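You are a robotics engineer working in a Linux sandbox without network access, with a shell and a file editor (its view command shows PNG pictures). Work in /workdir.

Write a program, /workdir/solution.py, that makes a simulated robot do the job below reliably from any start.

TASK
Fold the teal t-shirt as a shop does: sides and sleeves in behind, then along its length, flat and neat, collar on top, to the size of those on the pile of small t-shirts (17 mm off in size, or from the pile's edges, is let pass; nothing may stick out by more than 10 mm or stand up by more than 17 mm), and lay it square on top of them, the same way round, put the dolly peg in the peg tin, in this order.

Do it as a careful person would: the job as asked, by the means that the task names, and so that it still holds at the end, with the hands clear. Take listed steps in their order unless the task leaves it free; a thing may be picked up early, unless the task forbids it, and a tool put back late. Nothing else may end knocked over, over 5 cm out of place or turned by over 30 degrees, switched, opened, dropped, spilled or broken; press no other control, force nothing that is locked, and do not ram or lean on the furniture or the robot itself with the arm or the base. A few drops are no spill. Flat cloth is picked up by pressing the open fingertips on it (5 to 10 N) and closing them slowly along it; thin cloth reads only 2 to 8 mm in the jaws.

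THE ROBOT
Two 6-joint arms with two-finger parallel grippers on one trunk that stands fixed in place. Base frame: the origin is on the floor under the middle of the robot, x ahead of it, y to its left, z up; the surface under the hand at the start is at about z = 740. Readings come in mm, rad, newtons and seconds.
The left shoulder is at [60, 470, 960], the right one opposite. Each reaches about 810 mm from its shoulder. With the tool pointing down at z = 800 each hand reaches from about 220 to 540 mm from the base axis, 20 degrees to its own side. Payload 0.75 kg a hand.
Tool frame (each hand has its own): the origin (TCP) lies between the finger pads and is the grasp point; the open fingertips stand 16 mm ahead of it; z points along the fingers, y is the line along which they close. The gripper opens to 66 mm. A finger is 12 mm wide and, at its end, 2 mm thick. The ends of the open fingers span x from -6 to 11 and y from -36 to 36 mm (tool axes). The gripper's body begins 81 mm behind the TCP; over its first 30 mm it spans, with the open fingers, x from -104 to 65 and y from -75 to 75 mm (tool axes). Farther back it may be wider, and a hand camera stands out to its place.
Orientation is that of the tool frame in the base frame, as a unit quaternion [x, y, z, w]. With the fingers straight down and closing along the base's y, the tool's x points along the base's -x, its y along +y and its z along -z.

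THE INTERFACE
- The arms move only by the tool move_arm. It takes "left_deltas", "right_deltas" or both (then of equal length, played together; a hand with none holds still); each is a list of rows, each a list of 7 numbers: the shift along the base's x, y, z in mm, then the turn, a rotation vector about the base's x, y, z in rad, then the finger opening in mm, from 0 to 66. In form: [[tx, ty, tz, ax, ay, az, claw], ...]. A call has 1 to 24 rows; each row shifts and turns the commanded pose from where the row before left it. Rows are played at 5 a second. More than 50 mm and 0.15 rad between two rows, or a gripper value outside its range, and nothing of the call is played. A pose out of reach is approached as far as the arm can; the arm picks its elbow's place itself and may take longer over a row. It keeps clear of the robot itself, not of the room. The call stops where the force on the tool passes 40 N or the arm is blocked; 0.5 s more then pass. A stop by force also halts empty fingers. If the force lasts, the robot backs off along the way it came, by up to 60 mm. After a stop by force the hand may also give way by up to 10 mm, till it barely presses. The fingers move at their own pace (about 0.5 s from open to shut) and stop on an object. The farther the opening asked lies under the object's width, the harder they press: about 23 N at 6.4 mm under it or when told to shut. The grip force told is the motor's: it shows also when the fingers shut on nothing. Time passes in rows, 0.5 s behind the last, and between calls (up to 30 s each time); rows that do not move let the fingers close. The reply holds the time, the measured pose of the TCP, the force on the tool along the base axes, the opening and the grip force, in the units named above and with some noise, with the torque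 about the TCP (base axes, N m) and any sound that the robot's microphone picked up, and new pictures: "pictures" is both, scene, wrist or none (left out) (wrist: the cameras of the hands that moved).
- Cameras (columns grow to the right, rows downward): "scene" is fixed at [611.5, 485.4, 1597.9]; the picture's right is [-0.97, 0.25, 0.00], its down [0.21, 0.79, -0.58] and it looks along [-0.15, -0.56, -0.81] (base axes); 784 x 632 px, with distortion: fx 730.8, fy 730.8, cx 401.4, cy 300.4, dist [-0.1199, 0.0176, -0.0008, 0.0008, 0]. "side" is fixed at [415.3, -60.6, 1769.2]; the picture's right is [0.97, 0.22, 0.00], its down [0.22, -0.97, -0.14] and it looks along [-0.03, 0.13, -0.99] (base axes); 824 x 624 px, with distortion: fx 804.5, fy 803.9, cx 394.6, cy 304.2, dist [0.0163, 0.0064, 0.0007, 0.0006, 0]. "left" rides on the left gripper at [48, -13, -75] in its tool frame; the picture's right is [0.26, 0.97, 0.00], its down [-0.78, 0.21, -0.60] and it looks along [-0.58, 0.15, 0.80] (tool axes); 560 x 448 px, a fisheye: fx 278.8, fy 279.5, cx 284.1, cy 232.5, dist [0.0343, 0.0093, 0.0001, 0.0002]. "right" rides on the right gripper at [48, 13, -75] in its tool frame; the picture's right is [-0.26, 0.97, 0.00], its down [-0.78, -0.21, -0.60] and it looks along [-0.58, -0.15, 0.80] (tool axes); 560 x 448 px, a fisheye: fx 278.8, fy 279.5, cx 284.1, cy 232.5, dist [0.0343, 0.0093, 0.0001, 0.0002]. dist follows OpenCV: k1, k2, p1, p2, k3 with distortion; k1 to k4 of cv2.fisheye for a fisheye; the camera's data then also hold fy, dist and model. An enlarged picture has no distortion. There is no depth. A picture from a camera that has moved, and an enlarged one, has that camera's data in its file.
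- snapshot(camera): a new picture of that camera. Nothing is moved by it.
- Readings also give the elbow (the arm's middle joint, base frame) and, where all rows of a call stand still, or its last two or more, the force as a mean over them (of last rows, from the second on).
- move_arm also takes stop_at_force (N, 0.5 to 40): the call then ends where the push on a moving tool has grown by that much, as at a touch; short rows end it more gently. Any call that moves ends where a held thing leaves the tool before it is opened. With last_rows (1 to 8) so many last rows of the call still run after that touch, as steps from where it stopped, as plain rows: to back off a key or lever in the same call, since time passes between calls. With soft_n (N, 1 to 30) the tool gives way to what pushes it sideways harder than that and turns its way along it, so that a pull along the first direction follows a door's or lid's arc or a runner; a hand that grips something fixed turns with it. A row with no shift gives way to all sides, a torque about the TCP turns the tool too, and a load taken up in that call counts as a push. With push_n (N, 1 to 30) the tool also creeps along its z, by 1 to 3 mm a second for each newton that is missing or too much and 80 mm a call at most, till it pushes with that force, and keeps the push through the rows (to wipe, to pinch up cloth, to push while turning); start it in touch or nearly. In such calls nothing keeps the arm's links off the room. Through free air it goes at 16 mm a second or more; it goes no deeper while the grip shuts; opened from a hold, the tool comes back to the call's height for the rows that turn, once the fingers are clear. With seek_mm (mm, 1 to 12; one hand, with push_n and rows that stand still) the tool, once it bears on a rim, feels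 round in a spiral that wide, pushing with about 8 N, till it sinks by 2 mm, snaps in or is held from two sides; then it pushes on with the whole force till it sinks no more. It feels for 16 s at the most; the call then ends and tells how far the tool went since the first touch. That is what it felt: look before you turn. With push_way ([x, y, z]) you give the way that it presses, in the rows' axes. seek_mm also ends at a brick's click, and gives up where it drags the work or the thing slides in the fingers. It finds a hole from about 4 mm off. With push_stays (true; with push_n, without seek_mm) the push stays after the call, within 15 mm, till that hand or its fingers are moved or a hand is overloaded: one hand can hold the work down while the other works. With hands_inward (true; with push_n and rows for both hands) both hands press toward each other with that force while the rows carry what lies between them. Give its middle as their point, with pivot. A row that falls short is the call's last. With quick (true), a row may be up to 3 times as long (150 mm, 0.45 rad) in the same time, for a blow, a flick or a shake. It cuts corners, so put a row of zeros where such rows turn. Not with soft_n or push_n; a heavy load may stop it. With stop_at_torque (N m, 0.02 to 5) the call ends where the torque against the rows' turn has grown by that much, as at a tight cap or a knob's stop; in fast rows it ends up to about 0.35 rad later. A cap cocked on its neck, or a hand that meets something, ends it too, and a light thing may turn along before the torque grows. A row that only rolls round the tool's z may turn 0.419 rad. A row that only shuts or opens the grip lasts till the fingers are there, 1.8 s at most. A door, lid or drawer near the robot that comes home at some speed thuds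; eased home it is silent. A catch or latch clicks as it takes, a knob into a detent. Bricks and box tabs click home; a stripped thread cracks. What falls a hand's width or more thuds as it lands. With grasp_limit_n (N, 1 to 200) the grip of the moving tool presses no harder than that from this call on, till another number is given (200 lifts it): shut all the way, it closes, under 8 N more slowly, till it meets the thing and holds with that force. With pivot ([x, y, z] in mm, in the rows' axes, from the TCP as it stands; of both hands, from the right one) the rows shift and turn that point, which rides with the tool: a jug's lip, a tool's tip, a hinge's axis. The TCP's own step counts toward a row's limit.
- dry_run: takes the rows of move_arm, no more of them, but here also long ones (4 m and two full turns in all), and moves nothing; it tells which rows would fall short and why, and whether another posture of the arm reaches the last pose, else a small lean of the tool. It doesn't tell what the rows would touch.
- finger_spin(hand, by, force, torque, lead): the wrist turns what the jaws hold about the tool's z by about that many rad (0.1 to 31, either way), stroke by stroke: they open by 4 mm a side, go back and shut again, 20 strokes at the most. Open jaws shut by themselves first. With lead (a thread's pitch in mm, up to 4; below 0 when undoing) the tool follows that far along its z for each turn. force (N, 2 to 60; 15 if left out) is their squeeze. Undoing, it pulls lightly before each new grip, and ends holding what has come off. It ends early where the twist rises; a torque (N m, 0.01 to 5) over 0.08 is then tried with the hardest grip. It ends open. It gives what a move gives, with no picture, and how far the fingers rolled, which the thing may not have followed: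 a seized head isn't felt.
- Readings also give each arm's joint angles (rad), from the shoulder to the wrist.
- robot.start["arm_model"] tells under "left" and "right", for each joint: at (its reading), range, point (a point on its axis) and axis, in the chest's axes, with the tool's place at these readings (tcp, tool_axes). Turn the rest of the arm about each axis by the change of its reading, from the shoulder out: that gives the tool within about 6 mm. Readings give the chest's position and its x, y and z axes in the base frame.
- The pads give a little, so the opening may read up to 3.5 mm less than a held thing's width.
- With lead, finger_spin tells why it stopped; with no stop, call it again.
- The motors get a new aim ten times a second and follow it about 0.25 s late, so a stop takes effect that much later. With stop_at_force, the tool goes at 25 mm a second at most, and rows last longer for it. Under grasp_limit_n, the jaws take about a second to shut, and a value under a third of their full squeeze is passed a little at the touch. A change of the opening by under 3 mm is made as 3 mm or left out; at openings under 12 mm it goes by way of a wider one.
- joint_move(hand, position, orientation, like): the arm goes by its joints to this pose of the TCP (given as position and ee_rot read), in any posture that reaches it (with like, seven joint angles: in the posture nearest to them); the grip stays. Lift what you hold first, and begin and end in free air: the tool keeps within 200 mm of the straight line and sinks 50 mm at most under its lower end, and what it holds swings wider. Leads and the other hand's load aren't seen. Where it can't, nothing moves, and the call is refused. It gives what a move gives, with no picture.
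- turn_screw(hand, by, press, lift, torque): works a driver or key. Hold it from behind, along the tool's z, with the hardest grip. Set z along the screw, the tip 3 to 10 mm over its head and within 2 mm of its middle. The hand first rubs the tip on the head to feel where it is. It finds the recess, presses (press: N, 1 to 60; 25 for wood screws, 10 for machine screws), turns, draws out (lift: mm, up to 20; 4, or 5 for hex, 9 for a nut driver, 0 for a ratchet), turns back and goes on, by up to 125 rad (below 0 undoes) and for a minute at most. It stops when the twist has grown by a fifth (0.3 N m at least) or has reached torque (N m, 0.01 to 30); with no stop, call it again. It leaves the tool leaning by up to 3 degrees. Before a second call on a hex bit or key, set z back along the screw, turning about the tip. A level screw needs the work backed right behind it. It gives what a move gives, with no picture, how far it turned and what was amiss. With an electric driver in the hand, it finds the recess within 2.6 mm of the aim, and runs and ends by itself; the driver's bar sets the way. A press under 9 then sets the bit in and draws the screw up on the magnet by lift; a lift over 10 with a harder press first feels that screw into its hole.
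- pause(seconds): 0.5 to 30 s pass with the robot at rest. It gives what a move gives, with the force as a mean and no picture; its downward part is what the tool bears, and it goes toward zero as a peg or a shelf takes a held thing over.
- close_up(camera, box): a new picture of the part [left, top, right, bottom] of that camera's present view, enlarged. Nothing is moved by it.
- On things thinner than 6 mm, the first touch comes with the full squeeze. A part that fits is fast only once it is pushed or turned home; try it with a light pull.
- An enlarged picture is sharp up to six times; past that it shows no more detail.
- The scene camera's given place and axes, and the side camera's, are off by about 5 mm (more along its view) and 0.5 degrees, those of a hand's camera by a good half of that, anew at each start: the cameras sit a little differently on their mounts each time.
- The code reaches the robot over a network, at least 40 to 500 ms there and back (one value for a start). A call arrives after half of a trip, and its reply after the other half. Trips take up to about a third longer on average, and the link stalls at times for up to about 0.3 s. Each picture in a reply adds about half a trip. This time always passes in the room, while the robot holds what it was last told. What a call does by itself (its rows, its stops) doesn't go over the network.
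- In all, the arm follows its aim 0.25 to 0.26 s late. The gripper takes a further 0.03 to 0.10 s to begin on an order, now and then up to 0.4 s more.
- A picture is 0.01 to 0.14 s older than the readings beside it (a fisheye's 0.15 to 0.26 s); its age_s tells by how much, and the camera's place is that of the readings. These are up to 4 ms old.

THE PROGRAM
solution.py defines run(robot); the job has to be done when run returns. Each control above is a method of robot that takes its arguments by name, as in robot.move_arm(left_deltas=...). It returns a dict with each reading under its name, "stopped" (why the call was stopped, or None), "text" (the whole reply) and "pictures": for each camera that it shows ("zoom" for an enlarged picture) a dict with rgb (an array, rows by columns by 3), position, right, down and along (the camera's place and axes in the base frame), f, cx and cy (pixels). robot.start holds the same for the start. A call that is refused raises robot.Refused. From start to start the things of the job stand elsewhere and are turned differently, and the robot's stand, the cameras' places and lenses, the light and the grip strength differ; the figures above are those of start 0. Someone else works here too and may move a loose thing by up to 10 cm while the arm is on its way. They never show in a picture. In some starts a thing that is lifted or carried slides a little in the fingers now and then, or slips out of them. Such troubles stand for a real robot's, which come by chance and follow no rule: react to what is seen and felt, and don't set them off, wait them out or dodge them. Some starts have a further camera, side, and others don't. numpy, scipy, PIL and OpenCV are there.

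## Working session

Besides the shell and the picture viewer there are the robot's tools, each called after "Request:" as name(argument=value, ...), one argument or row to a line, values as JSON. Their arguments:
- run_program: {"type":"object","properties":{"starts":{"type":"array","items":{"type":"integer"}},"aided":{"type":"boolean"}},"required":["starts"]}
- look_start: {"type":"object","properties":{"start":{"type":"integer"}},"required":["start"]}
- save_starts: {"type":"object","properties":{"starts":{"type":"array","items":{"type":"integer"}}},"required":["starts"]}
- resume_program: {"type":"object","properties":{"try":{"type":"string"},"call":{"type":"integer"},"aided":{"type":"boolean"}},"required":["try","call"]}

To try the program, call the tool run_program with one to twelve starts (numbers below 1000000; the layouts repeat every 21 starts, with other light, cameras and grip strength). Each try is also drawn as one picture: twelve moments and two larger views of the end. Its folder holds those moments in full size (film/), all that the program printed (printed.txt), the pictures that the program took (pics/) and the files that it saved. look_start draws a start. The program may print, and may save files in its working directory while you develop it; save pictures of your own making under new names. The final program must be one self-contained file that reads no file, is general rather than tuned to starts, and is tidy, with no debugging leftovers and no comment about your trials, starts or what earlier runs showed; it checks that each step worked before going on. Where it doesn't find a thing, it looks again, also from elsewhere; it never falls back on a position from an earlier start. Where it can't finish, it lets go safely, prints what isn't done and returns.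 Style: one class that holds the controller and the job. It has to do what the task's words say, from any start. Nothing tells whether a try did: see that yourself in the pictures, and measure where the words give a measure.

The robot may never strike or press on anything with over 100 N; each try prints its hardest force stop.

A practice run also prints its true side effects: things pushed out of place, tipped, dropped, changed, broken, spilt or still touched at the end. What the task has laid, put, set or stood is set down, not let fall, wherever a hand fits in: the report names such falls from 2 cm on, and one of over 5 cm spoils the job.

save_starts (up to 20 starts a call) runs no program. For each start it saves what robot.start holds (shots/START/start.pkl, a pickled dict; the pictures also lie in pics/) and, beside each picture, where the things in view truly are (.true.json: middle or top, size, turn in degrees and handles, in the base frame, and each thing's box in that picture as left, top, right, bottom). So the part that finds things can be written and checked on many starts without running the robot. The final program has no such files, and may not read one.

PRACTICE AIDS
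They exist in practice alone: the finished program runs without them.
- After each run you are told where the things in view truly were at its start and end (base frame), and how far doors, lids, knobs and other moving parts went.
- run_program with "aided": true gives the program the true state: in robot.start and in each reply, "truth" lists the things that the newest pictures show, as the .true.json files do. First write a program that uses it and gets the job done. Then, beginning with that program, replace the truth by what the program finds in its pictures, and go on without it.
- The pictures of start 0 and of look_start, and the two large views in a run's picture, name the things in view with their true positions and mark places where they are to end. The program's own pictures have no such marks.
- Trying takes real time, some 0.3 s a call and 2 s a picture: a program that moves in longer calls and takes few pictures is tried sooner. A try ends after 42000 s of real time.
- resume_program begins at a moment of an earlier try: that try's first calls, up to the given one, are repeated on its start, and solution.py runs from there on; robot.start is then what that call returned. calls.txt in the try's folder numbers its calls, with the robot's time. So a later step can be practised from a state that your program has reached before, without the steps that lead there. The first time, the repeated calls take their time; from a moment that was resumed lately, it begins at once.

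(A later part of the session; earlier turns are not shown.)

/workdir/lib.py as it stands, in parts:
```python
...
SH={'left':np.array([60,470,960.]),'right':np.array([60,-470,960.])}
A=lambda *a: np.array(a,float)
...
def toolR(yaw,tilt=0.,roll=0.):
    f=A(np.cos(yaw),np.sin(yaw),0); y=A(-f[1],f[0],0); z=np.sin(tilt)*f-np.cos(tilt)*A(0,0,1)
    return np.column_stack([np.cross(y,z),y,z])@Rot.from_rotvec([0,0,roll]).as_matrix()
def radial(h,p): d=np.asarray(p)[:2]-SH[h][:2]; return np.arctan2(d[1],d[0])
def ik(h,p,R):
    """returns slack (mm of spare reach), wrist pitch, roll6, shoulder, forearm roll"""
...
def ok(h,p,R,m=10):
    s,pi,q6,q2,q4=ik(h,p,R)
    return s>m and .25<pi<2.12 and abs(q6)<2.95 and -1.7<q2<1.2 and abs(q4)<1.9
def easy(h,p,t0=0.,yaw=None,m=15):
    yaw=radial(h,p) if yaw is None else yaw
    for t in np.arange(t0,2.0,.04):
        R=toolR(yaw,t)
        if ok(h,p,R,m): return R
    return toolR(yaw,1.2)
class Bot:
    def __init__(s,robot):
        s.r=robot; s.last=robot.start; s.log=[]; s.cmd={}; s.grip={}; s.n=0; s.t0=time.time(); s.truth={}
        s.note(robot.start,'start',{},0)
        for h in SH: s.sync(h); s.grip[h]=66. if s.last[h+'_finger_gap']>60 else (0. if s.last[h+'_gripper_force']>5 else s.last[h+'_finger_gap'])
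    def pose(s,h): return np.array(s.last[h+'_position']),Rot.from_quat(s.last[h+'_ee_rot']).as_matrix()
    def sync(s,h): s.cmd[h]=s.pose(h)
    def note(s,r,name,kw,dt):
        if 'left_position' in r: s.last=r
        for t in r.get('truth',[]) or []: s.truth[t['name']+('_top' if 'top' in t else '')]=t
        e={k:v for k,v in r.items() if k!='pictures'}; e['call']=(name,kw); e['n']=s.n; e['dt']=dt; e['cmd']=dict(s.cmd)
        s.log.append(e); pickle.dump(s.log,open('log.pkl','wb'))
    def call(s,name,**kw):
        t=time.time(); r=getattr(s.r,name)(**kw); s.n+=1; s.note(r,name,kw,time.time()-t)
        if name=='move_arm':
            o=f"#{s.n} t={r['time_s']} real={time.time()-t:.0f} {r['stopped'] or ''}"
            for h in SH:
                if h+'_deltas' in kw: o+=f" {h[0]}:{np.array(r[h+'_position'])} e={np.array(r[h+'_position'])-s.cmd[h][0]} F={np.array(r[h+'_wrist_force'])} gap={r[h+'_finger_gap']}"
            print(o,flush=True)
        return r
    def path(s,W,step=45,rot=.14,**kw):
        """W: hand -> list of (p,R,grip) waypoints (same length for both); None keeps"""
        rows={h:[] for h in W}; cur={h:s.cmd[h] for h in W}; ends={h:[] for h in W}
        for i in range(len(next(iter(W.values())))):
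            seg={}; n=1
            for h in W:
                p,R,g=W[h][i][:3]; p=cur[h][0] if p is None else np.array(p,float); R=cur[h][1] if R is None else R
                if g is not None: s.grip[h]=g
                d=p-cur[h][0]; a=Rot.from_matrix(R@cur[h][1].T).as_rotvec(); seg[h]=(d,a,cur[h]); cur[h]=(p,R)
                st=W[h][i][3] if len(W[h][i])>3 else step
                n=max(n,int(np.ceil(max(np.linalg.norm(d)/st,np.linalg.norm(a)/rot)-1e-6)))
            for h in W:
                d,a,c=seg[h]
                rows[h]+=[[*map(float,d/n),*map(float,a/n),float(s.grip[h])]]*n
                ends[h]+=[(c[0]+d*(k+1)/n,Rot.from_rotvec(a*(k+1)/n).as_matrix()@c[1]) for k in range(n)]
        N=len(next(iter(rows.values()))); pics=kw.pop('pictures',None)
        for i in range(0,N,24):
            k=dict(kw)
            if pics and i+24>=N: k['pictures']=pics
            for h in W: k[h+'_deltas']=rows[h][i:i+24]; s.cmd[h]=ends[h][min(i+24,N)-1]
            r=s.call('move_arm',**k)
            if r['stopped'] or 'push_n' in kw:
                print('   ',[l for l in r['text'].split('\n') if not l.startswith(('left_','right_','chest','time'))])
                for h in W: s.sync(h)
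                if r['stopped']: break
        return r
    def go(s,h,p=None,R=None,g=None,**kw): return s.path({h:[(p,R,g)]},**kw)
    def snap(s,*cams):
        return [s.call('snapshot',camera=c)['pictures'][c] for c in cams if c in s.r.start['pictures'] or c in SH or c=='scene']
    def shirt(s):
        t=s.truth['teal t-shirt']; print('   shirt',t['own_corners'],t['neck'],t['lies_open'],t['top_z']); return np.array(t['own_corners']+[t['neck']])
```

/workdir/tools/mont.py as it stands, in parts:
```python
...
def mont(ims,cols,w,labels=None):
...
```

View /workdir/view/m1.png

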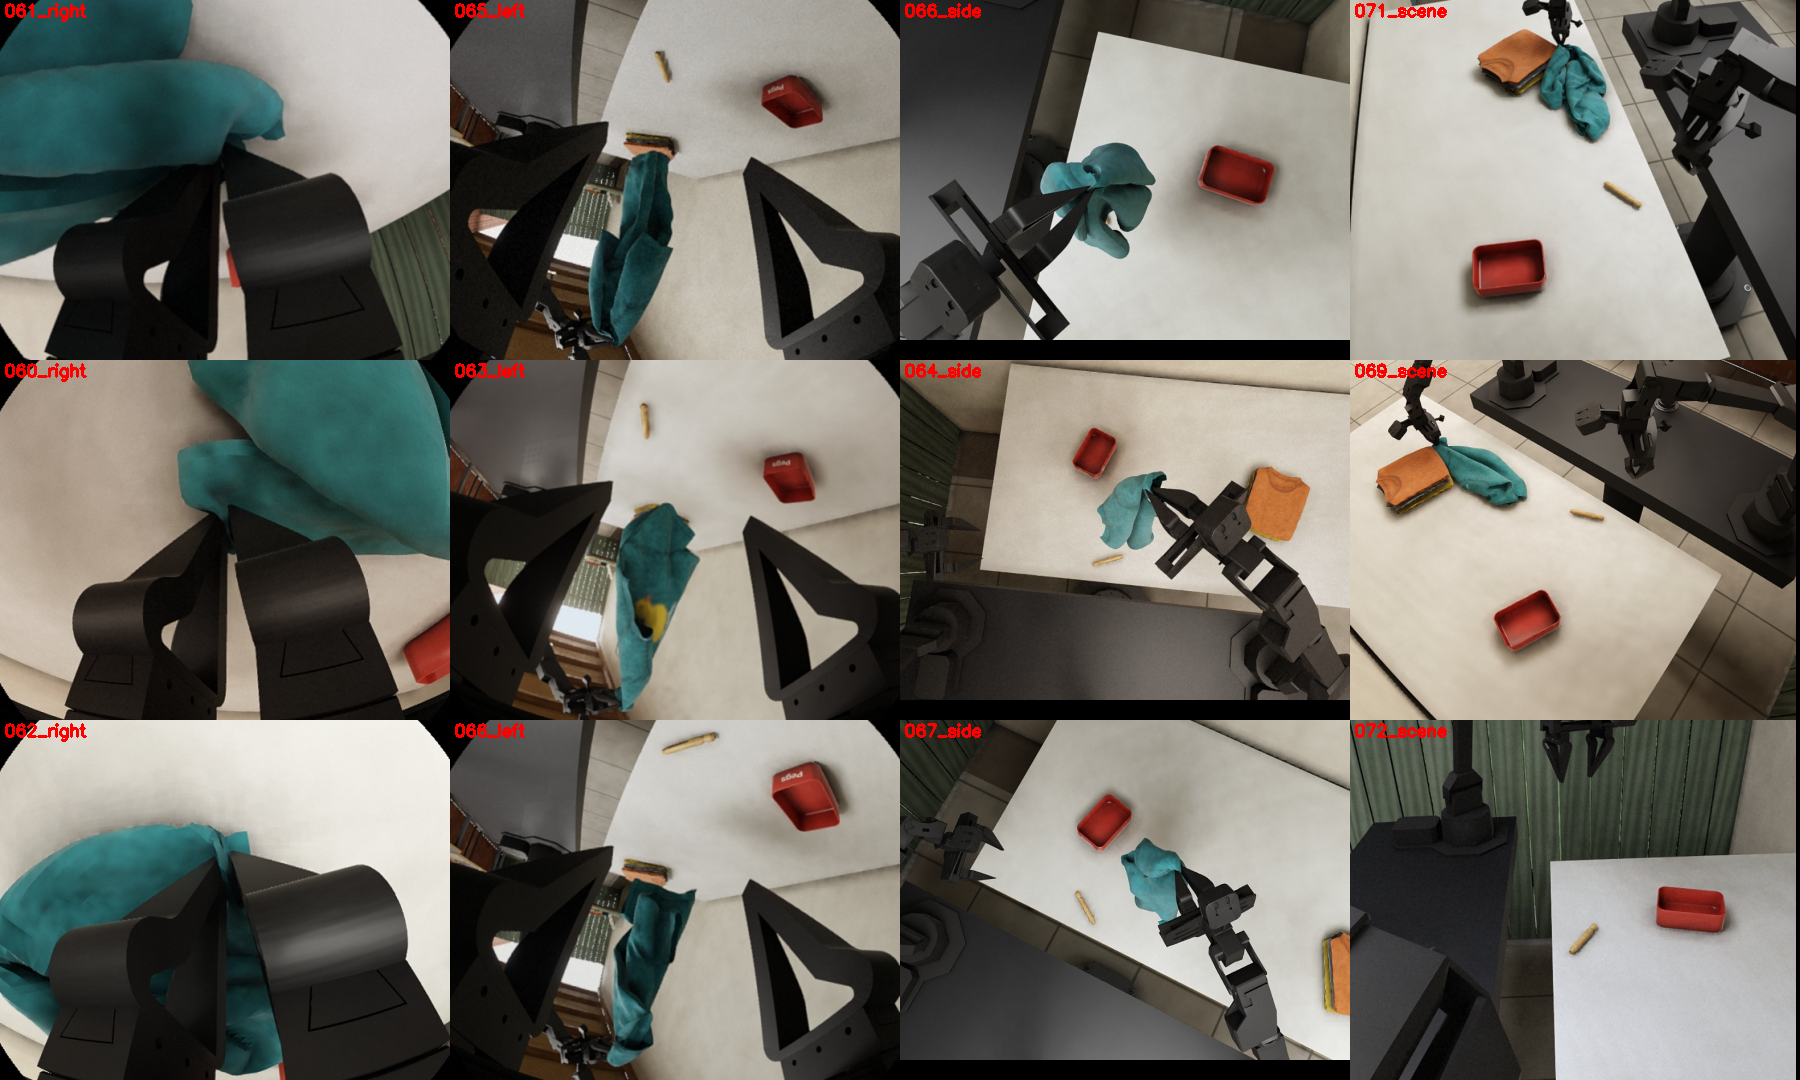

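```bash
cd /workdir; cat > cam.py <<'E'
import numpy as np, cv2, json, glob, pickle
from scipy.spatial.transform import Rotation as Rot
class Cam:
    def __init__(s,p):
        s.rgb=p.get('rgb'); s.p=np.array(p['position'],float); s.R=np.column_stack([p['right'],p['down'],p['along']]).astype(float)
        u,_,v=np.linalg.svd(s.R); s.R=u@v
        s.f=np.array([p['f'],p.get('fy',p['f'])]); s.c=np.array([p['cx'],p['cy']]); s.model=p.get('model'); s.d=np.array(p.get('dist',[0]*5),float)
    def proj(s,P):
        q=(np.asarray(P,float)-s.p)@s.R
        if s.model=='fisheye':
            r=np.hypot(q[...,0],q[...,1])+1e-9; t=np.arctan2(r,q[...,2]); t2=t*t
            k=t*(1+t2*(s.d[0]+t2*(s.d[1]+t2*(s.d[2]+t2*s.d[3]))))/r
            return q[...,:2]*k[...,None]*s.f+s.c
        z=np.maximum(q[...,2],1e-3); x=q[...,0]/z; y=q[...,1]/z; r2=x*x+y*y; k1,k2,p1,p2,k3=s.d
        k=1+r2*(k1+r2*(k2+r2*k3))
        uv=np.stack([x*k+2*p1*x*y+p2*(r2+2*x*x),y*k+p1*(r2+2*y*y)+2*p2*x*y],-1)*s.f+s.c
        uv[r2>1.5]=-1e4
        return uv
    def ray(s,uv):
        m=(np.asarray(uv,float)-s.c)/s.f
        if s.model=='fisheye':
            r=np.linalg.norm(m,axis=-1)+1e-9; t=r.copy()
            for _ in range(8): t2=t*t; t=r/(1+t2*(s.d[0]+t2*(s.d[1]+t2*(s.d[2]+t2*s.d[3]))))
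            q=np.concatenate([m*(np.sin(t)/r)[...,None],np.cos(t)[...,None]],-1)
        else:
            x,y=m[...,0].copy(),m[...,1].copy(); k1,k2,p1,p2,k3=s.d
            for _ in range(10):
                r2=x*x+y*y; k=1+r2*(k1+r2*(k2+r2*k3))
                x,y=(m[...,0]-2*p1*x*y-p2*(r2+2*x*x))/k,(m[...,1]-p1*(r2+2*y*y)-2*p2*x*y)/k
            q=np.stack([x,y,np.ones_like(x)],-1); q/=np.linalg.norm(q,axis=-1,keepdims=True)
        return q@s.R.T
    def hit(s,uv,z=740.):
        d=s.ray(uv); return s.p+d*((z-s.p[2])/d[...,2])[...,None]
    def top(s,z=740.,box=(100,1000,-900,500),res=2.,img=None):
        X,Y=np.meshgrid(np.arange(box[1],box[0],-res),np.arange(box[3],box[2],-res),indexing='ij')
        uv=s.proj(np.stack([X,Y,np.full_like(X,z)],-1)).astype(np.float32)
        return cv2.remap(s.rgb if img is None else img,uv[...,0],uv[...,1],cv2.INTER_LINEAR)
def load(f):
    p=json.load(open(f[:-4]+'.json')); p['rgb']=cv2.imread(f)[:,:,::-1].copy(); return Cam(p)
E
cat > tools/cal1.py <<'E'
import sys; sys.path.insert(0,'/workdir')
from cam import *
from scipy.optimize import least_squares
np.set_printoptions(precision=1,suppress=True,linewidth=200)
def blob(m):
    n,l,st,ce=cv2.connectedComponentsWithStats(m.astype(np.uint8))
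    return [(l==i) for i in range(1,n) if st[i,4]>40]
def tinpts(t):
    a=np.radians(t['yaw']); R=np.array([[np.cos(a),-np.sin(a)],[np.sin(a),np.cos(a)]]); P=[]
    for sx in(1,-1):
        for sy in(1,-1):
            for b in np.linspace(0,np.pi/2,5):
                q=R@np.array([sx*(35+15*np.cos(b)),sy*(60+15*np.sin(b))])+t['centre'][:2]
                P+=[[*q,740],[*q,790]]
    return np.array(P)
def cen(uv):
    M=cv2.moments(cv2.convexHull(uv.astype(np.float32))); return np.array([M['m10'],M['m01']])/M['m00'],M['m00']
for run in sys.argv[1:]:
    log=pickle.load(open(run+'/log.pkl','rb')); T={t['name']:t for t in log[0]['truth']}
    for h in('left','right'):
        for f in sorted(glob.glob(f'{run}/pics/*_{h}.png'))[:12]:
            c=load(f); hsv=cv2.cvtColor(c.rgb,cv2.COLOR_RGB2HSV).astype(int); H,S,V=hsv[...,0],hsv[...,1],hsv[...,2]
            tp=tinpts(T['peg tin']); tc,ta=cen(c.proj(tp)); pc=c.proj(np.array(T['dolly peg']['centre']))
            def near(m,uv):
                B=[(np.argwhere(b)[:,::-1]) for b in blob(m)]
                return min(B,key=lambda b:np.linalg.norm(b.mean(0)-uv)) if B else None
            tb=near(((H<6)|(H>172))&(S>120)&(V>40),tc); pb=near((H>12)&(H<26)&(S>70)&(V>90),pc)
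            if tb is None or pb is None: continue
            to,toa=cen(tb); po,_=cen(pb)
            if abs(toa/ta-1)>.2 or np.linalg.norm(po-pc)>45: continue
            a=np.array([c.ray(tc),c.ray(pc)]); b=np.array([c.ray(to),c.ray(po)])
            Rr,_=Rot.align_vectors(a,b); rv=np.degrees(Rr.as_rotvec())
            print(f[5:],c.p,'base',rv,'cam',rv@c.R,'dang %.2f'%np.degrees(np.arccos(a[0]@a[1])-np.arccos(b[0]@b[1])),'area %.2f'%(toa/ta))
E
python3 tools/cal1.py runs/005_start{0,6,7}
```

```text
005_start0/pics/000_left.png [ 294.4   76.5 1042.8] base [-2.7  2.6  0.1] cam [ 3.2 -1.5 -1.2] dang -0.25 area 0.93
005_start0/pics/007_left.png [ 282.4  137.8 1178.6] base [-2.8  2.7 -1.9] cam [ 3.3 -2.7  0.3] dang 0.02 area 0.91
005_start0/pics/010_left.png [ 280.4  139.3 1033.2] base [-3.3  2.5  0.8] cam [ 3.3 -1.5 -2.2] dang -0.08 area 0.92
005_start0/pics/012_left.png [ 368.3  273.9 1002.1] base [-3.3  1.7  1.5] cam [ 0.6 -1.1 -3.8] dang -0.09 area 0.88
005_start0/pics/015_left.png [ 272.4  261.9 1157.9] base [-4.5  2.8 -0.4] cam [ 0.4 -5.  -1.7] dang -0.23 area 0.91
005_start0/pics/022_left.png [ 427.3   75.  1274. ] base [-1.4  1.8 -3.4] cam [-2.6  1.1  2.9] dang -0.28 area 0.96
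005_start0/pics/027_left.png [ 450.9  206.8 1152.3] base [-3.   2.  -1.8] cam [-3.5 -1.8 -0.2] dang -0.46 area 0.97
005_start0/pics/033_right.png [ 289.1 -181.  1175.3] base [ 5.3  0.1 -2.5] cam [-2.9  2.1  4.6] dang 0.18 area 0.87
005_start0/pics/043_right.png [ 272.5 -261.2 1158.6] base [ 8.1  3.1 -6.2] cam [-0.8  5.3  9.2] dang 0.84 area 0.87
005_start0/pics/050_right.png [ 423.6  -79.7 1281.9] base [ 2.7 -1.9  2.9] cam [ 1.  -1.5 -3.9] dang -0.49 area 0.87
005_start0/pics/055_right.png [ 450.1 -207.3 1152.8] base [ 4.5 -0.3 -1.1] cam [-4.1 -2.   0.7] dang -0.02 area 0.89
005_start0/pics/057_right.png [ 297.7 -175.8 1169. ] base [ 5.6 -0.3 -1.4] cam [-3.4  2.8  3.6] dang -0.08 area 0.88
005_start6/pics/000_left.png [ 281.   118.4 1067.5] base [-0.5  1.8  0.2] cam [ 1.8  0.1 -0.2] dang 0.24 area 0.90
005_start6/pics/007_left.png [ 283.4  137.2 1174.5] base [-0.3  2.  -0.8] cam [ 2.  -0.3  0.8] dang 0.27 area 0.90
005_start6/pics/010_left.png [ 281.6  138.6 1030.9] base [-1.   1.7  0.6] cam [ 1.9 -0.1 -0.8] dang 0.44 area 0.90
005_start6/pics/012_left.png [ 365.3  274.1 1000.8] base [-0.9  2.9 -0.2] cam [ 2.6 -1.  -1.3] dang 0.82 area 0.91
005_start6/pics/022_left.png [ 424.5   79.2 1278.1] base [ 0.6  1.7 -0.3] cam [-1.8 -0.2 -0.5] dang -0.08 area 0.92
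005_start6/pics/026_left.png [ 449.7  207.8 1151.2] base [-1.9  2.1  2.6] cam [-1.7  0.8 -3.4] dang -1.08 area 0.94
005_start6/pics/032_right.png [ 290.5 -183.  1176.8] base [-3.   0.3  0.1] cam [ 1.9 -1.8 -1.4] dang 0.47 area 0.88
005_start6/pics/046_right.png [ 397.9 -125.8 1249.8] base [-1.8  0.8 -0.7] cam [1.7 0.8 1. ] dang 0.00 area 0.90
005_start6/pics/049_right.png [ 423.4  -78.9 1280.1] base [-1.5  0.7 -0.6] cam [-0.7  1.1  1.2] dang 0.07 area 0.92
005_start6/pics/053_right.png [ 449.7 -208.3 1152.7] base [-4.5 -3.6  7.9] cam [ 3.4  4.  -8.2] dang 0.00 area 0.90
005_start6/pics/056_right.png [ 297.1 -175.4 1168.1] base [-1.7  0.1  2.7] cam [ 1.1  0.5 -3. ] dang 0.00 area 0.90
005_start7/pics/000_left.png [ 327.9  170.7 1088.5] base [-1.1  2.9 -0.2] cam [ 3.1 -0.4 -0. ] dang 0.57 area 0.89
005_start7/pics/008_left.png [ 282.5  138.3 1175.6] base [-0.4  3.  -1.4] cam [ 3.  -0.5  1.3] dang 0.15 area 0.88
005_start7/pics/010_left.png [ 282.7  139.7 1031. ] base [-0.3  2.7  0.2] cam [2.7 0.5 0. ] dang 0.15 area 0.90
005_start7/pics/012_left.png [ 366.5  273.9 1000.2] base [-3.3  4.   2.4] cam [ 2.6 -0.6 -5. ] dang 3.14 area 0.90
005_start7/pics/015_left.png [ 273.2  262.4 1156.6] base [-2.2  2.8 -0. ] cam [ 1.5 -3.  -1.2] dang 0.37 area 0.91
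005_start7/pics/048_right.png [ 398.2 -126.3 1249.1] base [-0.   0.5 -1.3] cam [ 0.5 -0.7  1. ] dang -0.28 area 0.92
005_start7/pics/051_right.png [ 422.3  -80.8 1283.8] base [-0.8  0.2 -1.1] cam [0.1 0.4 1.3] dang -0.15 area 0.93
005_start7/pics/053_right.png [ 487.7 -165.5 1170.5] base [-2.  -1.6  3. ] cam [ 1.2  3.1 -2.1] dang 2.54 area 0.94
005_start7/pics/056_right.png [ 448.5 -210.1 1155.7] base [-0.4  0.3 -1.3] cam [ 0.6 -0.6  1.1] dang 0.08 area 0.87
```

```bash
cd /workdir; rm -f view/m1.png; python3 - <<'E'
import sys; sys.path[:0]=['/workdir','tools']
from cam import *; from mont import mont
run='runs/005_start0'
fs=sorted(glob.glob(run+'/pics/*.png'))
print([f.split('/')[-1][:-4] for f in fs])
sel=[f for f in fs if any(k in f for k in('002_sc','003_si','007_left','017_left','022_left','033_right','045_right','050_right'))]
ims=[]
for f in sel:
    c=load(f); ims.append(c.top(res=3.,box=(0,1100,-1000,550))[:,:,::-1])
for f in sel[:1]+sel[2:3]+sel[5:7]:
    c=load(f); t=c.top(res=3.,box=(0,1100,-1000,550)).astype(np.float32).mean(2); g=cv2.GaussianBlur(t,(0,0),2)-cv2.GaussianBlur(t,(0,0),10)
    ims.append(cv2.cvtColor(np.clip(128+g*30,0,255).astype(np.uint8),cv2.COLOR_GRAY2BGR))
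cv2.imwrite('view/m1.png',mont(ims,4,480,[f.split('/')[-1] for f in sel]+['']*4))
E
```

```text
['000_left', '000_right', '000_scene', '000_side', '002_scene', '003_side', '005_left', '007_left', '010_left', '012_left', '015_left', '017_left', '019_left', '022_left', '024_left', '027_left', '029_left', '033_right', '035_right', '038_right', '040_right', '043_right', '045_right', '047_right', '050_right', '052_right', '055_right', '057_right', '060_right', '061_right', '063_scene', '065_left', '066_side', '067_scene', '069_left', '070_side', '071_scene']
```

View /workdir/view/m1.png

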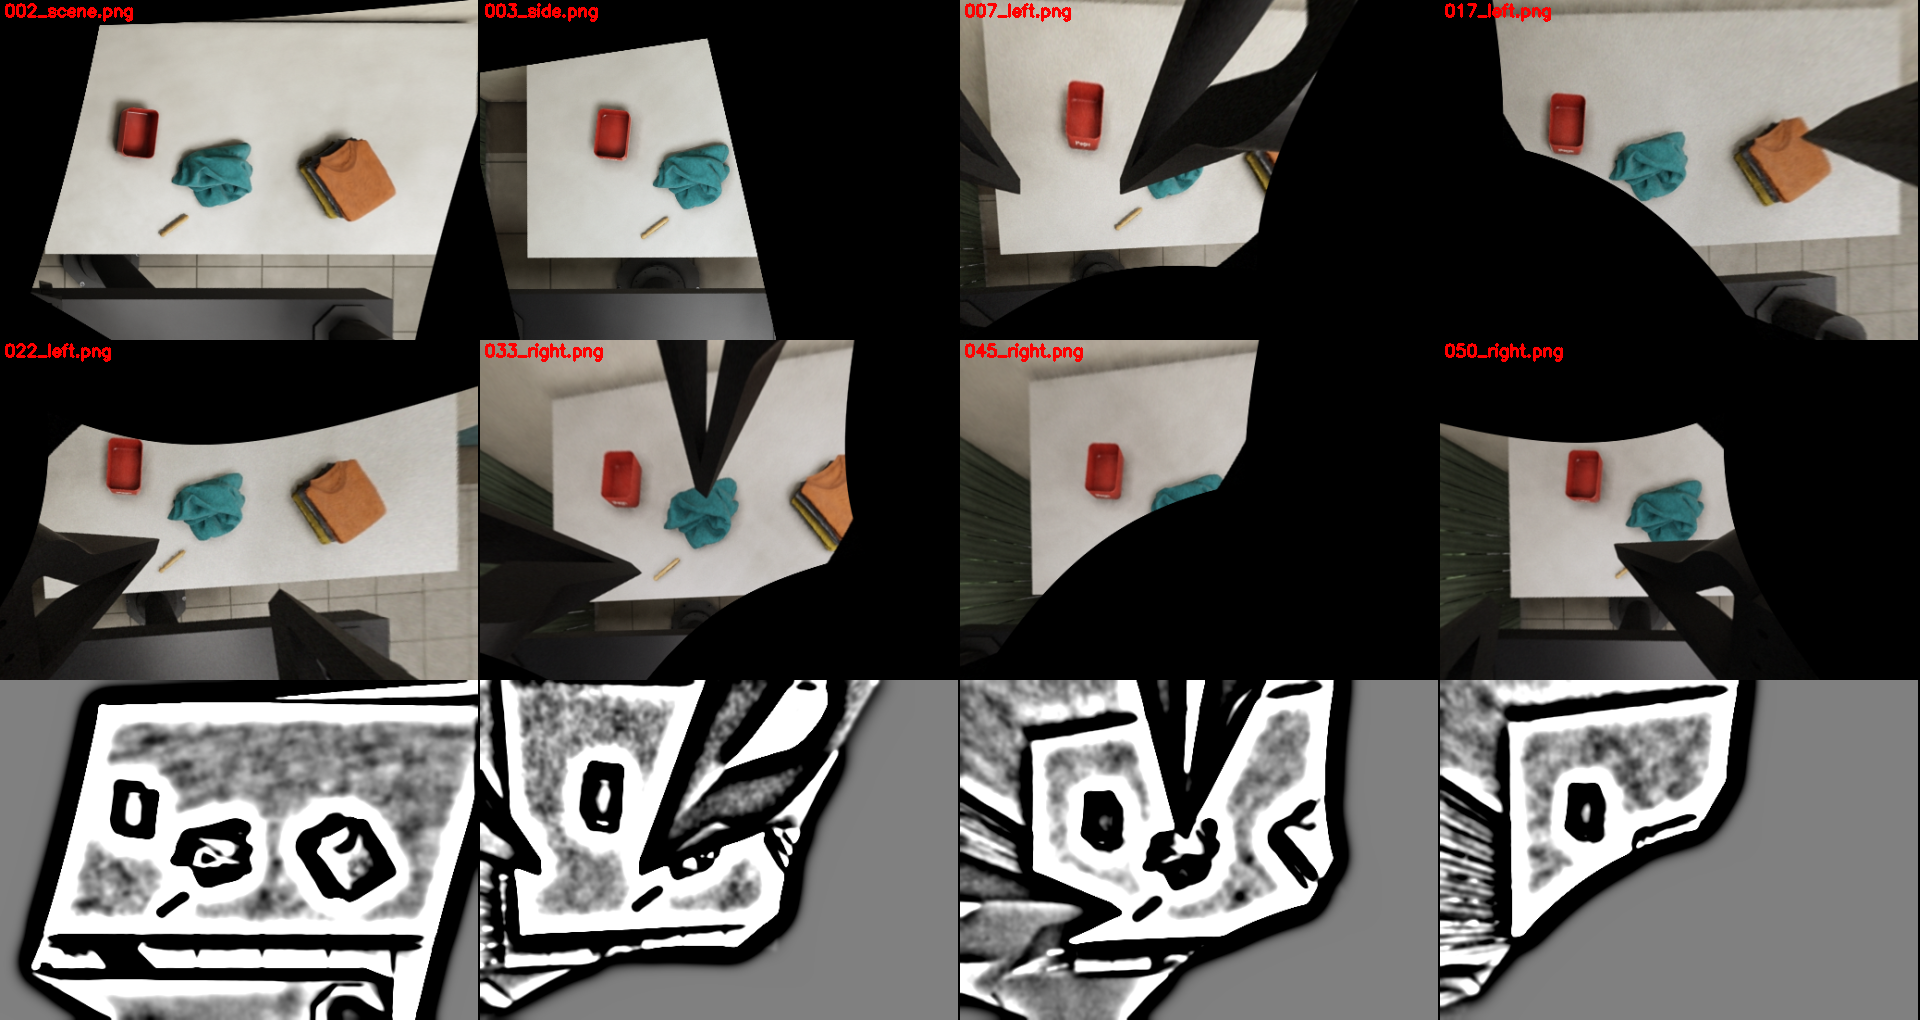

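```bash
cd /workdir; python3 - <<'E'
import re
s=open('lib.py').read()
s=s.replace("class Bot:","""LOG=[None]
def say(*a):
    if LOG[0] is None: LOG[0]=open('out.txt','a')
    print(*a,file=LOG[0],flush=True)
class Bot:""")
s=s.replace("print(o,flush=True)","say(o)").replace("print('   ',[l","say('   ',[l").replace("print('   shirt'","say('   shirt'")
s=s.replace("        s.log.append(e); pickle","""        e['pics']={}
        for c,p in r.get('pictures',{}).items():
            e['pics'][c]={k:v for k,v in p.items() if k!='rgb'}; e['pics'][c]['file']=f'p{s.n:03d}_{c}.jpg'
            cv2.imwrite(e['pics'][c]['file'],p['rgb'][:,:,::-1],[cv2.IMWRITE_JPEG_QUALITY,98,cv2.IMWRITE_JPEG_SAMPLING_FACTOR,cv2.IMWRITE_JPEG_SAMPLING_FACTOR_444])
        s.log.append(e); pickle""")
open('lib.py','w').write(s)
E
cat > solution.py <<'E'
import sys; sys.path.insert(0,'/workdir')
from lib import *
PARK={'left':A(300,500,1080),'right':A(300,-600,1120)}
def run(robot):
    b=Bot(robot)
    b.path({h:[(PARK[h],easy(h,PARK[h]),66)] for h in SH}); b.snap('scene','side')
    peg=np.array(b.truth['dolly peg']['centre']); tin=np.array(b.truth['peg tin']['centre'])
    for h,sg in (('left',1),('right',-1)):
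        L=[((300,150,1120),None,0,0),((380,100,1180),None,.25,1.5*sg),((380,100,1180),None,.25,2.9*sg),((420,60,1280),None,.7,1.5*sg),((420,60,1280),None,.7,-1.5*sg),((380,100,1180),None,.25,-1.5*sg),((330,200,950),None,0,0),((380,30,900),None,.5,0)]
        if h=='right': L=[((300,560,1120),None,0,0),((330,380,1120),None,0,-1.2)]+L
        for p,yaw,tilt,roll in L:
            p=A(p[0],p[1]*sg,p[2]); R=toolR(radial(h,p) if yaw is None else yaw,tilt,roll)
            if not ok(h,p,R,0): say('skip',p,ik(h,p,R)); continue
            b.go(h,p,R); b.snap(h)
        for q,z,ro in ((peg,850,0),(peg,800,0),(tin,880,0)):
            p=A(q[0],q[1],z); R=easy(h,p)
            if R[2,2]<-.7 and ok(h,p,R): b.path({h:[(b.cmd[h][0]*A(1,1,0)+A(0,0,900),None,None),(p*A(1,1,0)+A(0,0,900),R,None),(p,R,None)]}); b.snap(h,'side')
        b.path({h:[(b.cmd[h][0]*A(1,1,0)+A(0,0,950),None,None),(PARK[h],easy(h,PARK[h]),None)]})
E
```

```text
(no output)
```

Request:
run_program(
  starts=[0,1,2,3,4,5,8,9,11,12,13,14],
  aided=true,
)

```text
start 0: the program ran to its end; ended at 46 s after 48 calls; force stops 0; side effects: none; picture: runs/006_start0/film.png
truly, at the start (base frame, mm): teal t-shirt middle [537.0, -149.0, 766.0], its own corners (two of the hem, then the upper outer ends) [[555.0, -156.0, 741.0], [524.0, -97.0, 741.0], [503.0, -60.0, 745.0], [600.0, -225.0, 741.0]], the middle of its top edge [542.0, -34.0, 741.0], 24% lying open; dolly peg middle [365.0, -16.0, 747.0], turned -144.0 degrees; peg tin top [659.0, 114.0, 744.0], turned -96.0 degrees; peg tin middle [659.0, 114.0, 765.0], turned -96.0 degrees
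truly, at the end (base frame, mm): teal t-shirt middle [537.0, -149.0, 766.0], its own corners (two of the hem, then the upper outer ends) [[555.0, -156.0, 741.0], [524.0, -97.0, 741.0], [503.0, -60.0, 745.0], [600.0, -225.0, 741.0]], the middle of its top edge [542.0, -34.0, 741.0], 24% lying open; dolly peg middle [325.0, 18.0, 747.0], turned -143.0 degrees; peg tin top [659.0, 114.0, 744.0], turned -96.0 degrees; folded orange t-shirt middle [521.0, -539.0, 792.0], turned -58.0 degrees; folded grey t-shirt middle [529.0, -539.0, 771.0], turned -57.0 degrees; folded yellow t-shirt middle [522.0, -538.0, 750.0], turned -60.0 degrees

start 1: the program ran to its end; ended at 38 s after 45 calls; force stops 4, the hardest at 44 N; side effects: none; picture: runs/006_start1/film.png
truly, at the start (base frame, mm): teal t-shirt middle [397.0, -360.0, 766.0], its own corners (two of the hem, then the upper outer ends) [[414.0, -366.0, 741.0], [379.0, -309.0, 741.0], [357.0, -274.0, 745.0], [464.0, -432.0, 741.0]], the middle of its top edge [394.0, -245.0, 741.0], 24% lying open; dolly peg middle [321.0, -199.0, 747.0], turned -173.0 degrees; peg tin top [542.0, -46.0, 744.0], turned -109.0 degrees; peg tin middle [542.0, -46.0, 765.0], turned -109.0 degrees; folded orange t-shirt middle [374.0, -682.0, 792.0], turned -95.0 degrees; folded grey t-shirt middle [385.0, -688.0, 771.0], turned -94.0 degrees; folded yellow t-shirt middle [379.0, -684.0, 750.0], turned -96.0 degrees
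truly, at the end (base frame, mm): teal t-shirt middle [397.0, -360.0, 766.0], its own corners (two of the hem, then the upper outer ends) [[414.0, -366.0, 741.0], [379.0, -309.0, 741.0], [357.0, -274.0, 745.0], [464.0, -432.0, 741.0]], the middle of its top edge [394.0, -245.0, 741.0], 24% lying open; dolly peg middle [321.0, -199.0, 747.0], turned -173.0 degrees; peg tin top [542.0, -46.0, 744.0], turned -109.0 degrees; peg tin middle [542.0, -46.0, 765.0], turned -109.0 degrees

start 2: the program ran to its end; ended at 46 s after 52 calls; force stops 1, the hardest at 40 N; side effects: none; picture: runs/006_start2/film.png
truly, at the start (base frame, mm): teal t-shirt middle [391.0, -325.0, 766.0], its own corners (two of the hem, then the upper outer ends) [[408.0, -332.0, 741.0], [376.0, -274.0, 741.0], [355.0, -237.0, 745.0], [455.0, -401.0, 741.0]], the middle of its top edge [393.0, -210.0, 741.0], 24% lying open; dolly peg middle [284.0, 20.0, 747.0], turned 141.0 degrees; peg tin top [471.0, -41.0, 744.0], turned -91.0 degrees; peg tin middle [471.0, -41.0, 765.0], turned -91.0 degrees; folded orange t-shirt middle [381.0, -717.0, 792.0], turned -117.0 degrees; folded grey t-shirt middle [387.0, -719.0, 771.0], turned -116.0 degrees; folded yellow t-shirt middle [384.0, -712.0, 750.0], turned -118.0 degrees
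truly, at the end (base frame, mm): teal t-shirt middle [391.0, -325.0, 766.0], its own corners (two of the hem, then the upper outer ends) [[408.0, -332.0, 741.0], [376.0, -274.0, 741.0], [355.0, -237.0, 745.0], [455.0, -401.0, 741.0]], the middle of its top edge [393.0, -210.0, 741.0], 24% lying open; dolly peg middle [284.0, 20.0, 747.0], turned 141.0 degrees; peg tin top [471.0, -41.0, 744.0], turned -91.0 degrees; peg tin middle [471.0, -41.0, 765.0], turned -91.0 degrees

start 3: the program ran to its end; ended at 46 s after 52 calls; force stops 2, the hardest at 46 N; side effects: none; picture: runs/006_start3/film.png
truly, at the start (base frame, mm): teal t-shirt middle [487.0, -306.0, 766.0], its own corners (two of the hem, then the upper outer ends) [[503.0, -316.0, 741.0], [483.0, -252.0, 741.0], [469.0, -212.0, 745.0], [536.0, -392.0, 741.0]], the middle of its top edge [512.0, -193.0, 741.0], 24% lying open; dolly peg middle [481.0, -50.0, 747.0], turned -76.0 degrees; peg tin top [475.0, 106.0, 744.0], turned 43.0 degrees; peg tin middle [475.0, 106.0, 765.0], turned 43.0 degrees
truly, at the end (base frame, mm): teal t-shirt middle [487.0, -306.0, 766.0], its own corners (two of the hem, then the upper outer ends) [[503.0, -316.0, 741.0], [483.0, -252.0, 741.0], [469.0, -212.0, 745.0], [536.0, -392.0, 741.0]], the middle of its top edge [512.0, -193.0, 741.0], 24% lying open; dolly peg middle [481.0, -50.0, 747.0], turned -76.0 degrees; peg tin top [475.0, 106.0, 744.0], turned 43.0 degrees; peg tin middle [475.0, 106.0, 765.0], turned 43.0 degrees

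start 4: the program ran to its end; ended at 50 s after 52 calls; force stops 1, the hardest at 43 N; side effects: none; picture: runs/006_start4/film.png
truly, at the start (base frame, mm): teal t-shirt middle [440.0, -165.0, 766.0], its own corners (two of the hem, then the upper outer ends) [[458.0, -172.0, 741.0], [425.0, -114.0, 741.0], [403.0, -78.0, 745.0], [504.0, -240.0, 741.0]], the middle of its top edge [442.0, -51.0, 741.0], 24% lying open; dolly peg middle [240.0, 81.0, 747.0], turned -20.0 degrees; peg tin top [403.0, 161.0, 744.0], turned -61.0 degrees; peg tin middle [403.0, 161.0, 765.0], turned -61.0 degrees
truly, at the end (base frame, mm): teal t-shirt middle [440.0, -165.0, 766.0], its own corners (two of the hem, then the upper outer ends) [[458.0, -172.0, 741.0], [425.0, -114.0, 741.0], [403.0, -78.0, 745.0], [504.0, -240.0, 741.0]], the middle of its top edge [442.0, -51.0, 741.0], 24% lying open; dolly peg middle [240.0, 81.0, 747.0], turned -20.0 degrees; peg tin top [403.0, 161.0, 744.0], turned -61.0 degrees; peg tin middle [403.0, 161.0, 765.0], turned -61.0 degrees

start 5: the program ran to its end; ended at 37 s after 51 calls; force stops 0; side effects: none; picture: runs/006_start5/film.png
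truly, at the start (base frame, mm): teal t-shirt middle [335.0, -171.0, 766.0], its own corners (two of the hem, then the upper outer ends) [[350.0, -182.0, 741.0], [334.0, -117.0, 741.0], [324.0, -76.0, 745.0], [377.0, -260.0, 741.0]], the middle of its top edge [368.0, -60.0, 741.0], 24% lying open; dolly peg middle [325.0, 33.0, 747.0], turned 161.0 degrees; peg tin top [470.0, 115.0, 744.0], turned -88.0 degrees; peg tin middle [470.0, 115.0, 765.0], turned -88.0 degrees
truly, at the end (base frame, mm): teal t-shirt middle [335.0, -171.0, 766.0], its own corners (two of the hem, then the upper outer ends) [[350.0, -182.0, 741.0], [334.0, -117.0, 741.0], [324.0, -76.0, 745.0], [377.0, -260.0, 741.0]], the middle of its top edge [368.0, -60.0, 741.0], 24% lying open; dolly peg middle [325.0, 33.0, 747.0], turned 161.0 degrees; peg tin top [470.0, 115.0, 744.0], turned -88.0 degrees; peg tin middle [470.0, 115.0, 765.0], turned -88.0 degrees

start 8: the program ran to its end; ended at 41 s after 48 calls; force stops 0; side effects: none; picture: runs/006_start8/film.png
truly, at the start (base frame, mm): teal t-shirt middle [554.0, -115.0, 766.0], its own corners (two of the hem, then the upper outer ends) [[572.0, -119.0, 741.0], [533.0, -65.0, 741.0], [508.0, -31.0, 745.0], [626.0, -182.0, 741.0]], the middle of its top edge [543.0, 0.0, 741.0], 24% lying open; dolly peg middle [349.0, 39.0, 747.0], turned -44.0 degrees; peg tin top [552.0, 132.0, 744.0], turned -80.0 degrees; peg tin middle [552.0, 132.0, 765.0], turned -80.0 degrees
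truly, at the end (base frame, mm): teal t-shirt middle [554.0, -115.0, 766.0], its own corners (two of the hem, then the upper outer ends) [[572.0, -119.0, 741.0], [533.0, -65.0, 741.0], [508.0, -31.0, 745.0], [626.0, -182.0, 741.0]], the middle of its top edge [543.0, 0.0, 741.0], 24% lying open; dolly peg middle [349.0, 39.0, 747.0], turned -44.0 degrees; peg tin top [552.0, 132.0, 744.0], turned -80.0 degrees; peg tin middle [552.0, 132.0, 765.0], turned -80.0 degrees

start 9: the program ran to its end; ended at 42 s after 45 calls; force stops 2, the hardest at 43 N; side effects: none; picture: runs/006_start9/film.png
truly, at the start (base frame, mm): teal t-shirt middle [474.0, -227.0, 766.0], its own corners (two of the hem, then the upper outer ends) [[488.0, -239.0, 741.0], [477.0, -173.0, 741.0], [470.0, -132.0, 745.0], [509.0, -319.0, 741.0]], the middle of its top edge [515.0, -120.0, 741.0], 24% lying open; dolly peg middle [406.0, 149.0, 747.0], turned -144.0 degrees; peg tin top [558.0, 56.0, 744.0], turned -56.0 degrees; peg tin middle [558.0, 56.0, 765.0], turned -56.0 degrees
truly, at the end (base frame, mm): teal t-shirt middle [474.0, -227.0, 766.0], its own corners (two of the hem, then the upper outer ends) [[488.0, -239.0, 741.0], [477.0, -173.0, 741.0], [470.0, -132.0, 745.0], [509.0, -319.0, 741.0]], the middle of its top edge [515.0, -120.0, 741.0], 24% lying open; dolly peg middle [406.0, 149.0, 747.0], turned -144.0 degrees; peg tin top [558.0, 56.0, 744.0], turned -56.0 degrees; peg tin middle [558.0, 56.0, 765.0], turned -56.0 degrees

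start 11: the program ran to its end; ended at 40 s after 51 calls; force stops 0; side effects: none; picture: runs/006_start11/film.png
truly, at the start (base frame, mm): teal t-shirt middle [509.0, -184.0, 766.0], its own corners (two of the hem, then the upper outer ends) [[527.0, -191.0, 741.0], [493.0, -133.0, 741.0], [471.0, -97.0, 745.0], [575.0, -258.0, 741.0]], the middle of its top edge [508.0, -69.0, 741.0], 24% lying open; dolly peg middle [326.0, 35.0, 747.0], turned 125.0 degrees; peg tin top [488.0, 86.0, 744.0], turned -108.0 degrees; peg tin middle [488.0, 86.0, 765.0], turned -108.0 degrees
truly, at the end (base frame, mm): teal t-shirt middle [509.0, -184.0, 766.0], its own corners (two of the hem, then the upper outer ends) [[527.0, -191.0, 741.0], [493.0, -133.0, 741.0], [471.0, -97.0, 745.0], [575.0, -258.0, 741.0]], the middle of its top edge [508.0, -69.0, 741.0], 24% lying open; dolly peg middle [326.0, 35.0, 747.0], turned 125.0 degrees; peg tin top [488.0, 86.0, 744.0], turned -108.0 degrees; peg tin middle [488.0, 86.0, 765.0], turned -108.0 degrees

start 12: the program ran to its end; ended at 44 s after 42 calls; force stops 0; side effects: none; picture: runs/006_start12/film.png
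truly, at the start (base frame, mm): teal t-shirt middle [408.0, -40.0, 766.0], its own corners (two of the hem, then the upper outer ends) [[427.0, -41.0, 741.0], [379.0, 5.0, 741.0], [348.0, 33.0, 745.0], [492.0, -92.0, 741.0]], the middle of its top edge [376.0, 71.0, 741.0], 24% lying open; dolly peg middle [336.0, 236.0, 747.0], turned 1.0 degrees; peg tin top [575.0, 234.0, 744.0], turned -88.0 degrees; peg tin middle [575.0, 234.0, 765.0], turned -88.0 degrees
truly, at the end (base frame, mm): teal t-shirt middle [408.0, -40.0, 766.0], its own corners (two of the hem, then the upper outer ends) [[427.0, -41.0, 741.0], [379.0, 5.0, 741.0], [348.0, 33.0, 745.0], [492.0, -92.0, 741.0]], the middle of its top edge [376.0, 71.0, 741.0], 24% lying open; dolly peg middle [336.0, 236.0, 747.0], turned 1.0 degrees; peg tin top [575.0, 234.0, 744.0], turned -88.0 degrees; peg tin middle [575.0, 234.0, 765.0], turned -88.0 degrees

start 13: the program ran to its end; ended at 51 s after 48 calls; force stops 4, the hardest at 48 N; side effects: none; picture: runs/006_start13/film.png
truly, at the start (base frame, mm): teal t-shirt middle [513.0, 48.0, 766.0], its own corners (two of the hem, then the upper outer ends) [[530.0, 58.0, 741.0], [464.0, 67.0, 741.0], [422.0, 72.0, 745.0], [612.0, 54.0, 741.0]], the middle of its top edge [423.0, 119.0, 741.0], 24% lying open; dolly peg middle [243.0, 97.0, 747.0], turned -139.0 degrees; peg tin top [290.0, 256.0, 744.0], turned -64.0 degrees; peg tin middle [290.0, 256.0, 765.0], turned -64.0 degrees
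truly, at the end (base frame, mm): teal t-shirt middle [513.0, 48.0, 766.0], its own corners (two of the hem, then the upper outer ends) [[530.0, 58.0, 741.0], [464.0, 67.0, 741.0], [422.0, 72.0, 745.0], [612.0, 54.0, 741.0]], the middle of its top edge [423.0, 119.0, 741.0], 24% lying open; dolly peg middle [243.0, 97.0, 747.0], turned -139.0 degrees; peg tin top [290.0, 256.0, 744.0], turned -64.0 degrees; peg tin middle [290.0, 256.0, 765.0], turned -64.0 degrees; folded orange t-shirt middle [734.0, -242.0, 792.0], turned -50.0 degrees; folded grey t-shirt middle [745.0, -239.0, 771.0], turned -48.0 degrees; folded yellow t-shirt middle [738.0, -240.0, 750.0], turned -51.0 degrees

start 14: the program ran to its end; ended at 38 s after 51 calls; force stops 0; side effects: none; picture: runs/006_start14/film.png
truly, at the start (base frame, mm): teal t-shirt middle [496.0, -243.0, 766.0], its own corners (two of the hem, then the upper outer ends) [[512.0, -253.0, 741.0], [491.0, -190.0, 741.0], [477.0, -150.0, 745.0], [545.0, -329.0, 741.0]], the middle of its top edge [519.0, -131.0, 741.0], 24% lying open; dolly peg middle [291.0, -88.0, 747.0], turned 136.0 degrees; peg tin top [467.0, 6.0, 744.0], turned -85.0 degrees; peg tin middle [467.0, 6.0, 765.0], turned -85.0 degrees; folded orange t-shirt middle [434.0, -634.0, 792.0], turned -84.0 degrees; folded grey t-shirt middle [447.0, -630.0, 771.0], turned -83.0 degrees
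truly, at the end (base frame, mm): teal t-shirt middle [496.0, -243.0, 766.0], its own corners (two of the hem, then the upper outer ends) [[512.0, -253.0, 741.0], [491.0, -190.0, 741.0], [477.0, -150.0, 745.0], [545.0, -329.0, 741.0]], the middle of its top edge [519.0, -131.0, 741.0], 24% lying open; dolly peg middle [291.0, -88.0, 747.0], turned 136.0 degrees; peg tin top [467.0, 6.0, 744.0], turned -85.0 degrees; peg tin middle [467.0, 6.0, 765.0], turned -85.0 degrees
```

```bash
cd /workdir; ls runs; for d in runs/006*; do echo $d $(stat -c %y $d/p000_scene.jpg | cut -c12-19) $(stat -c %y $d/out.txt | cut -c12-19); done
```

```text
003_start1
004_start0
005_start0
005_start10
005_start6
005_start7
006_start0
006_start1
006_start11
006_start12
006_start13
006_start14
006_start2
006_start3
006_start4
006_start5
006_start8
006_start9
runs/006_start0 13:57:54 13:59:08
runs/006_start1 13:57:54 13:59:00
runs/006_start11 13:58:26 13:59:34
runs/006_start12 13:57:58 13:59:05
runs/006_start13 13:58:26 13:59:39
runs/006_start14 13:58:22 13:59:30
runs/006_start2 13:57:58 13:59:16
runs/006_start3 13:57:57 13:59:15
runs/006_start4 13:58:25 13:59:42
runs/006_start5 13:58:25 13:59:29
runs/006_start8 13:57:58 13:59:07
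runs/006_start9 13:58:21 13:59:26
```

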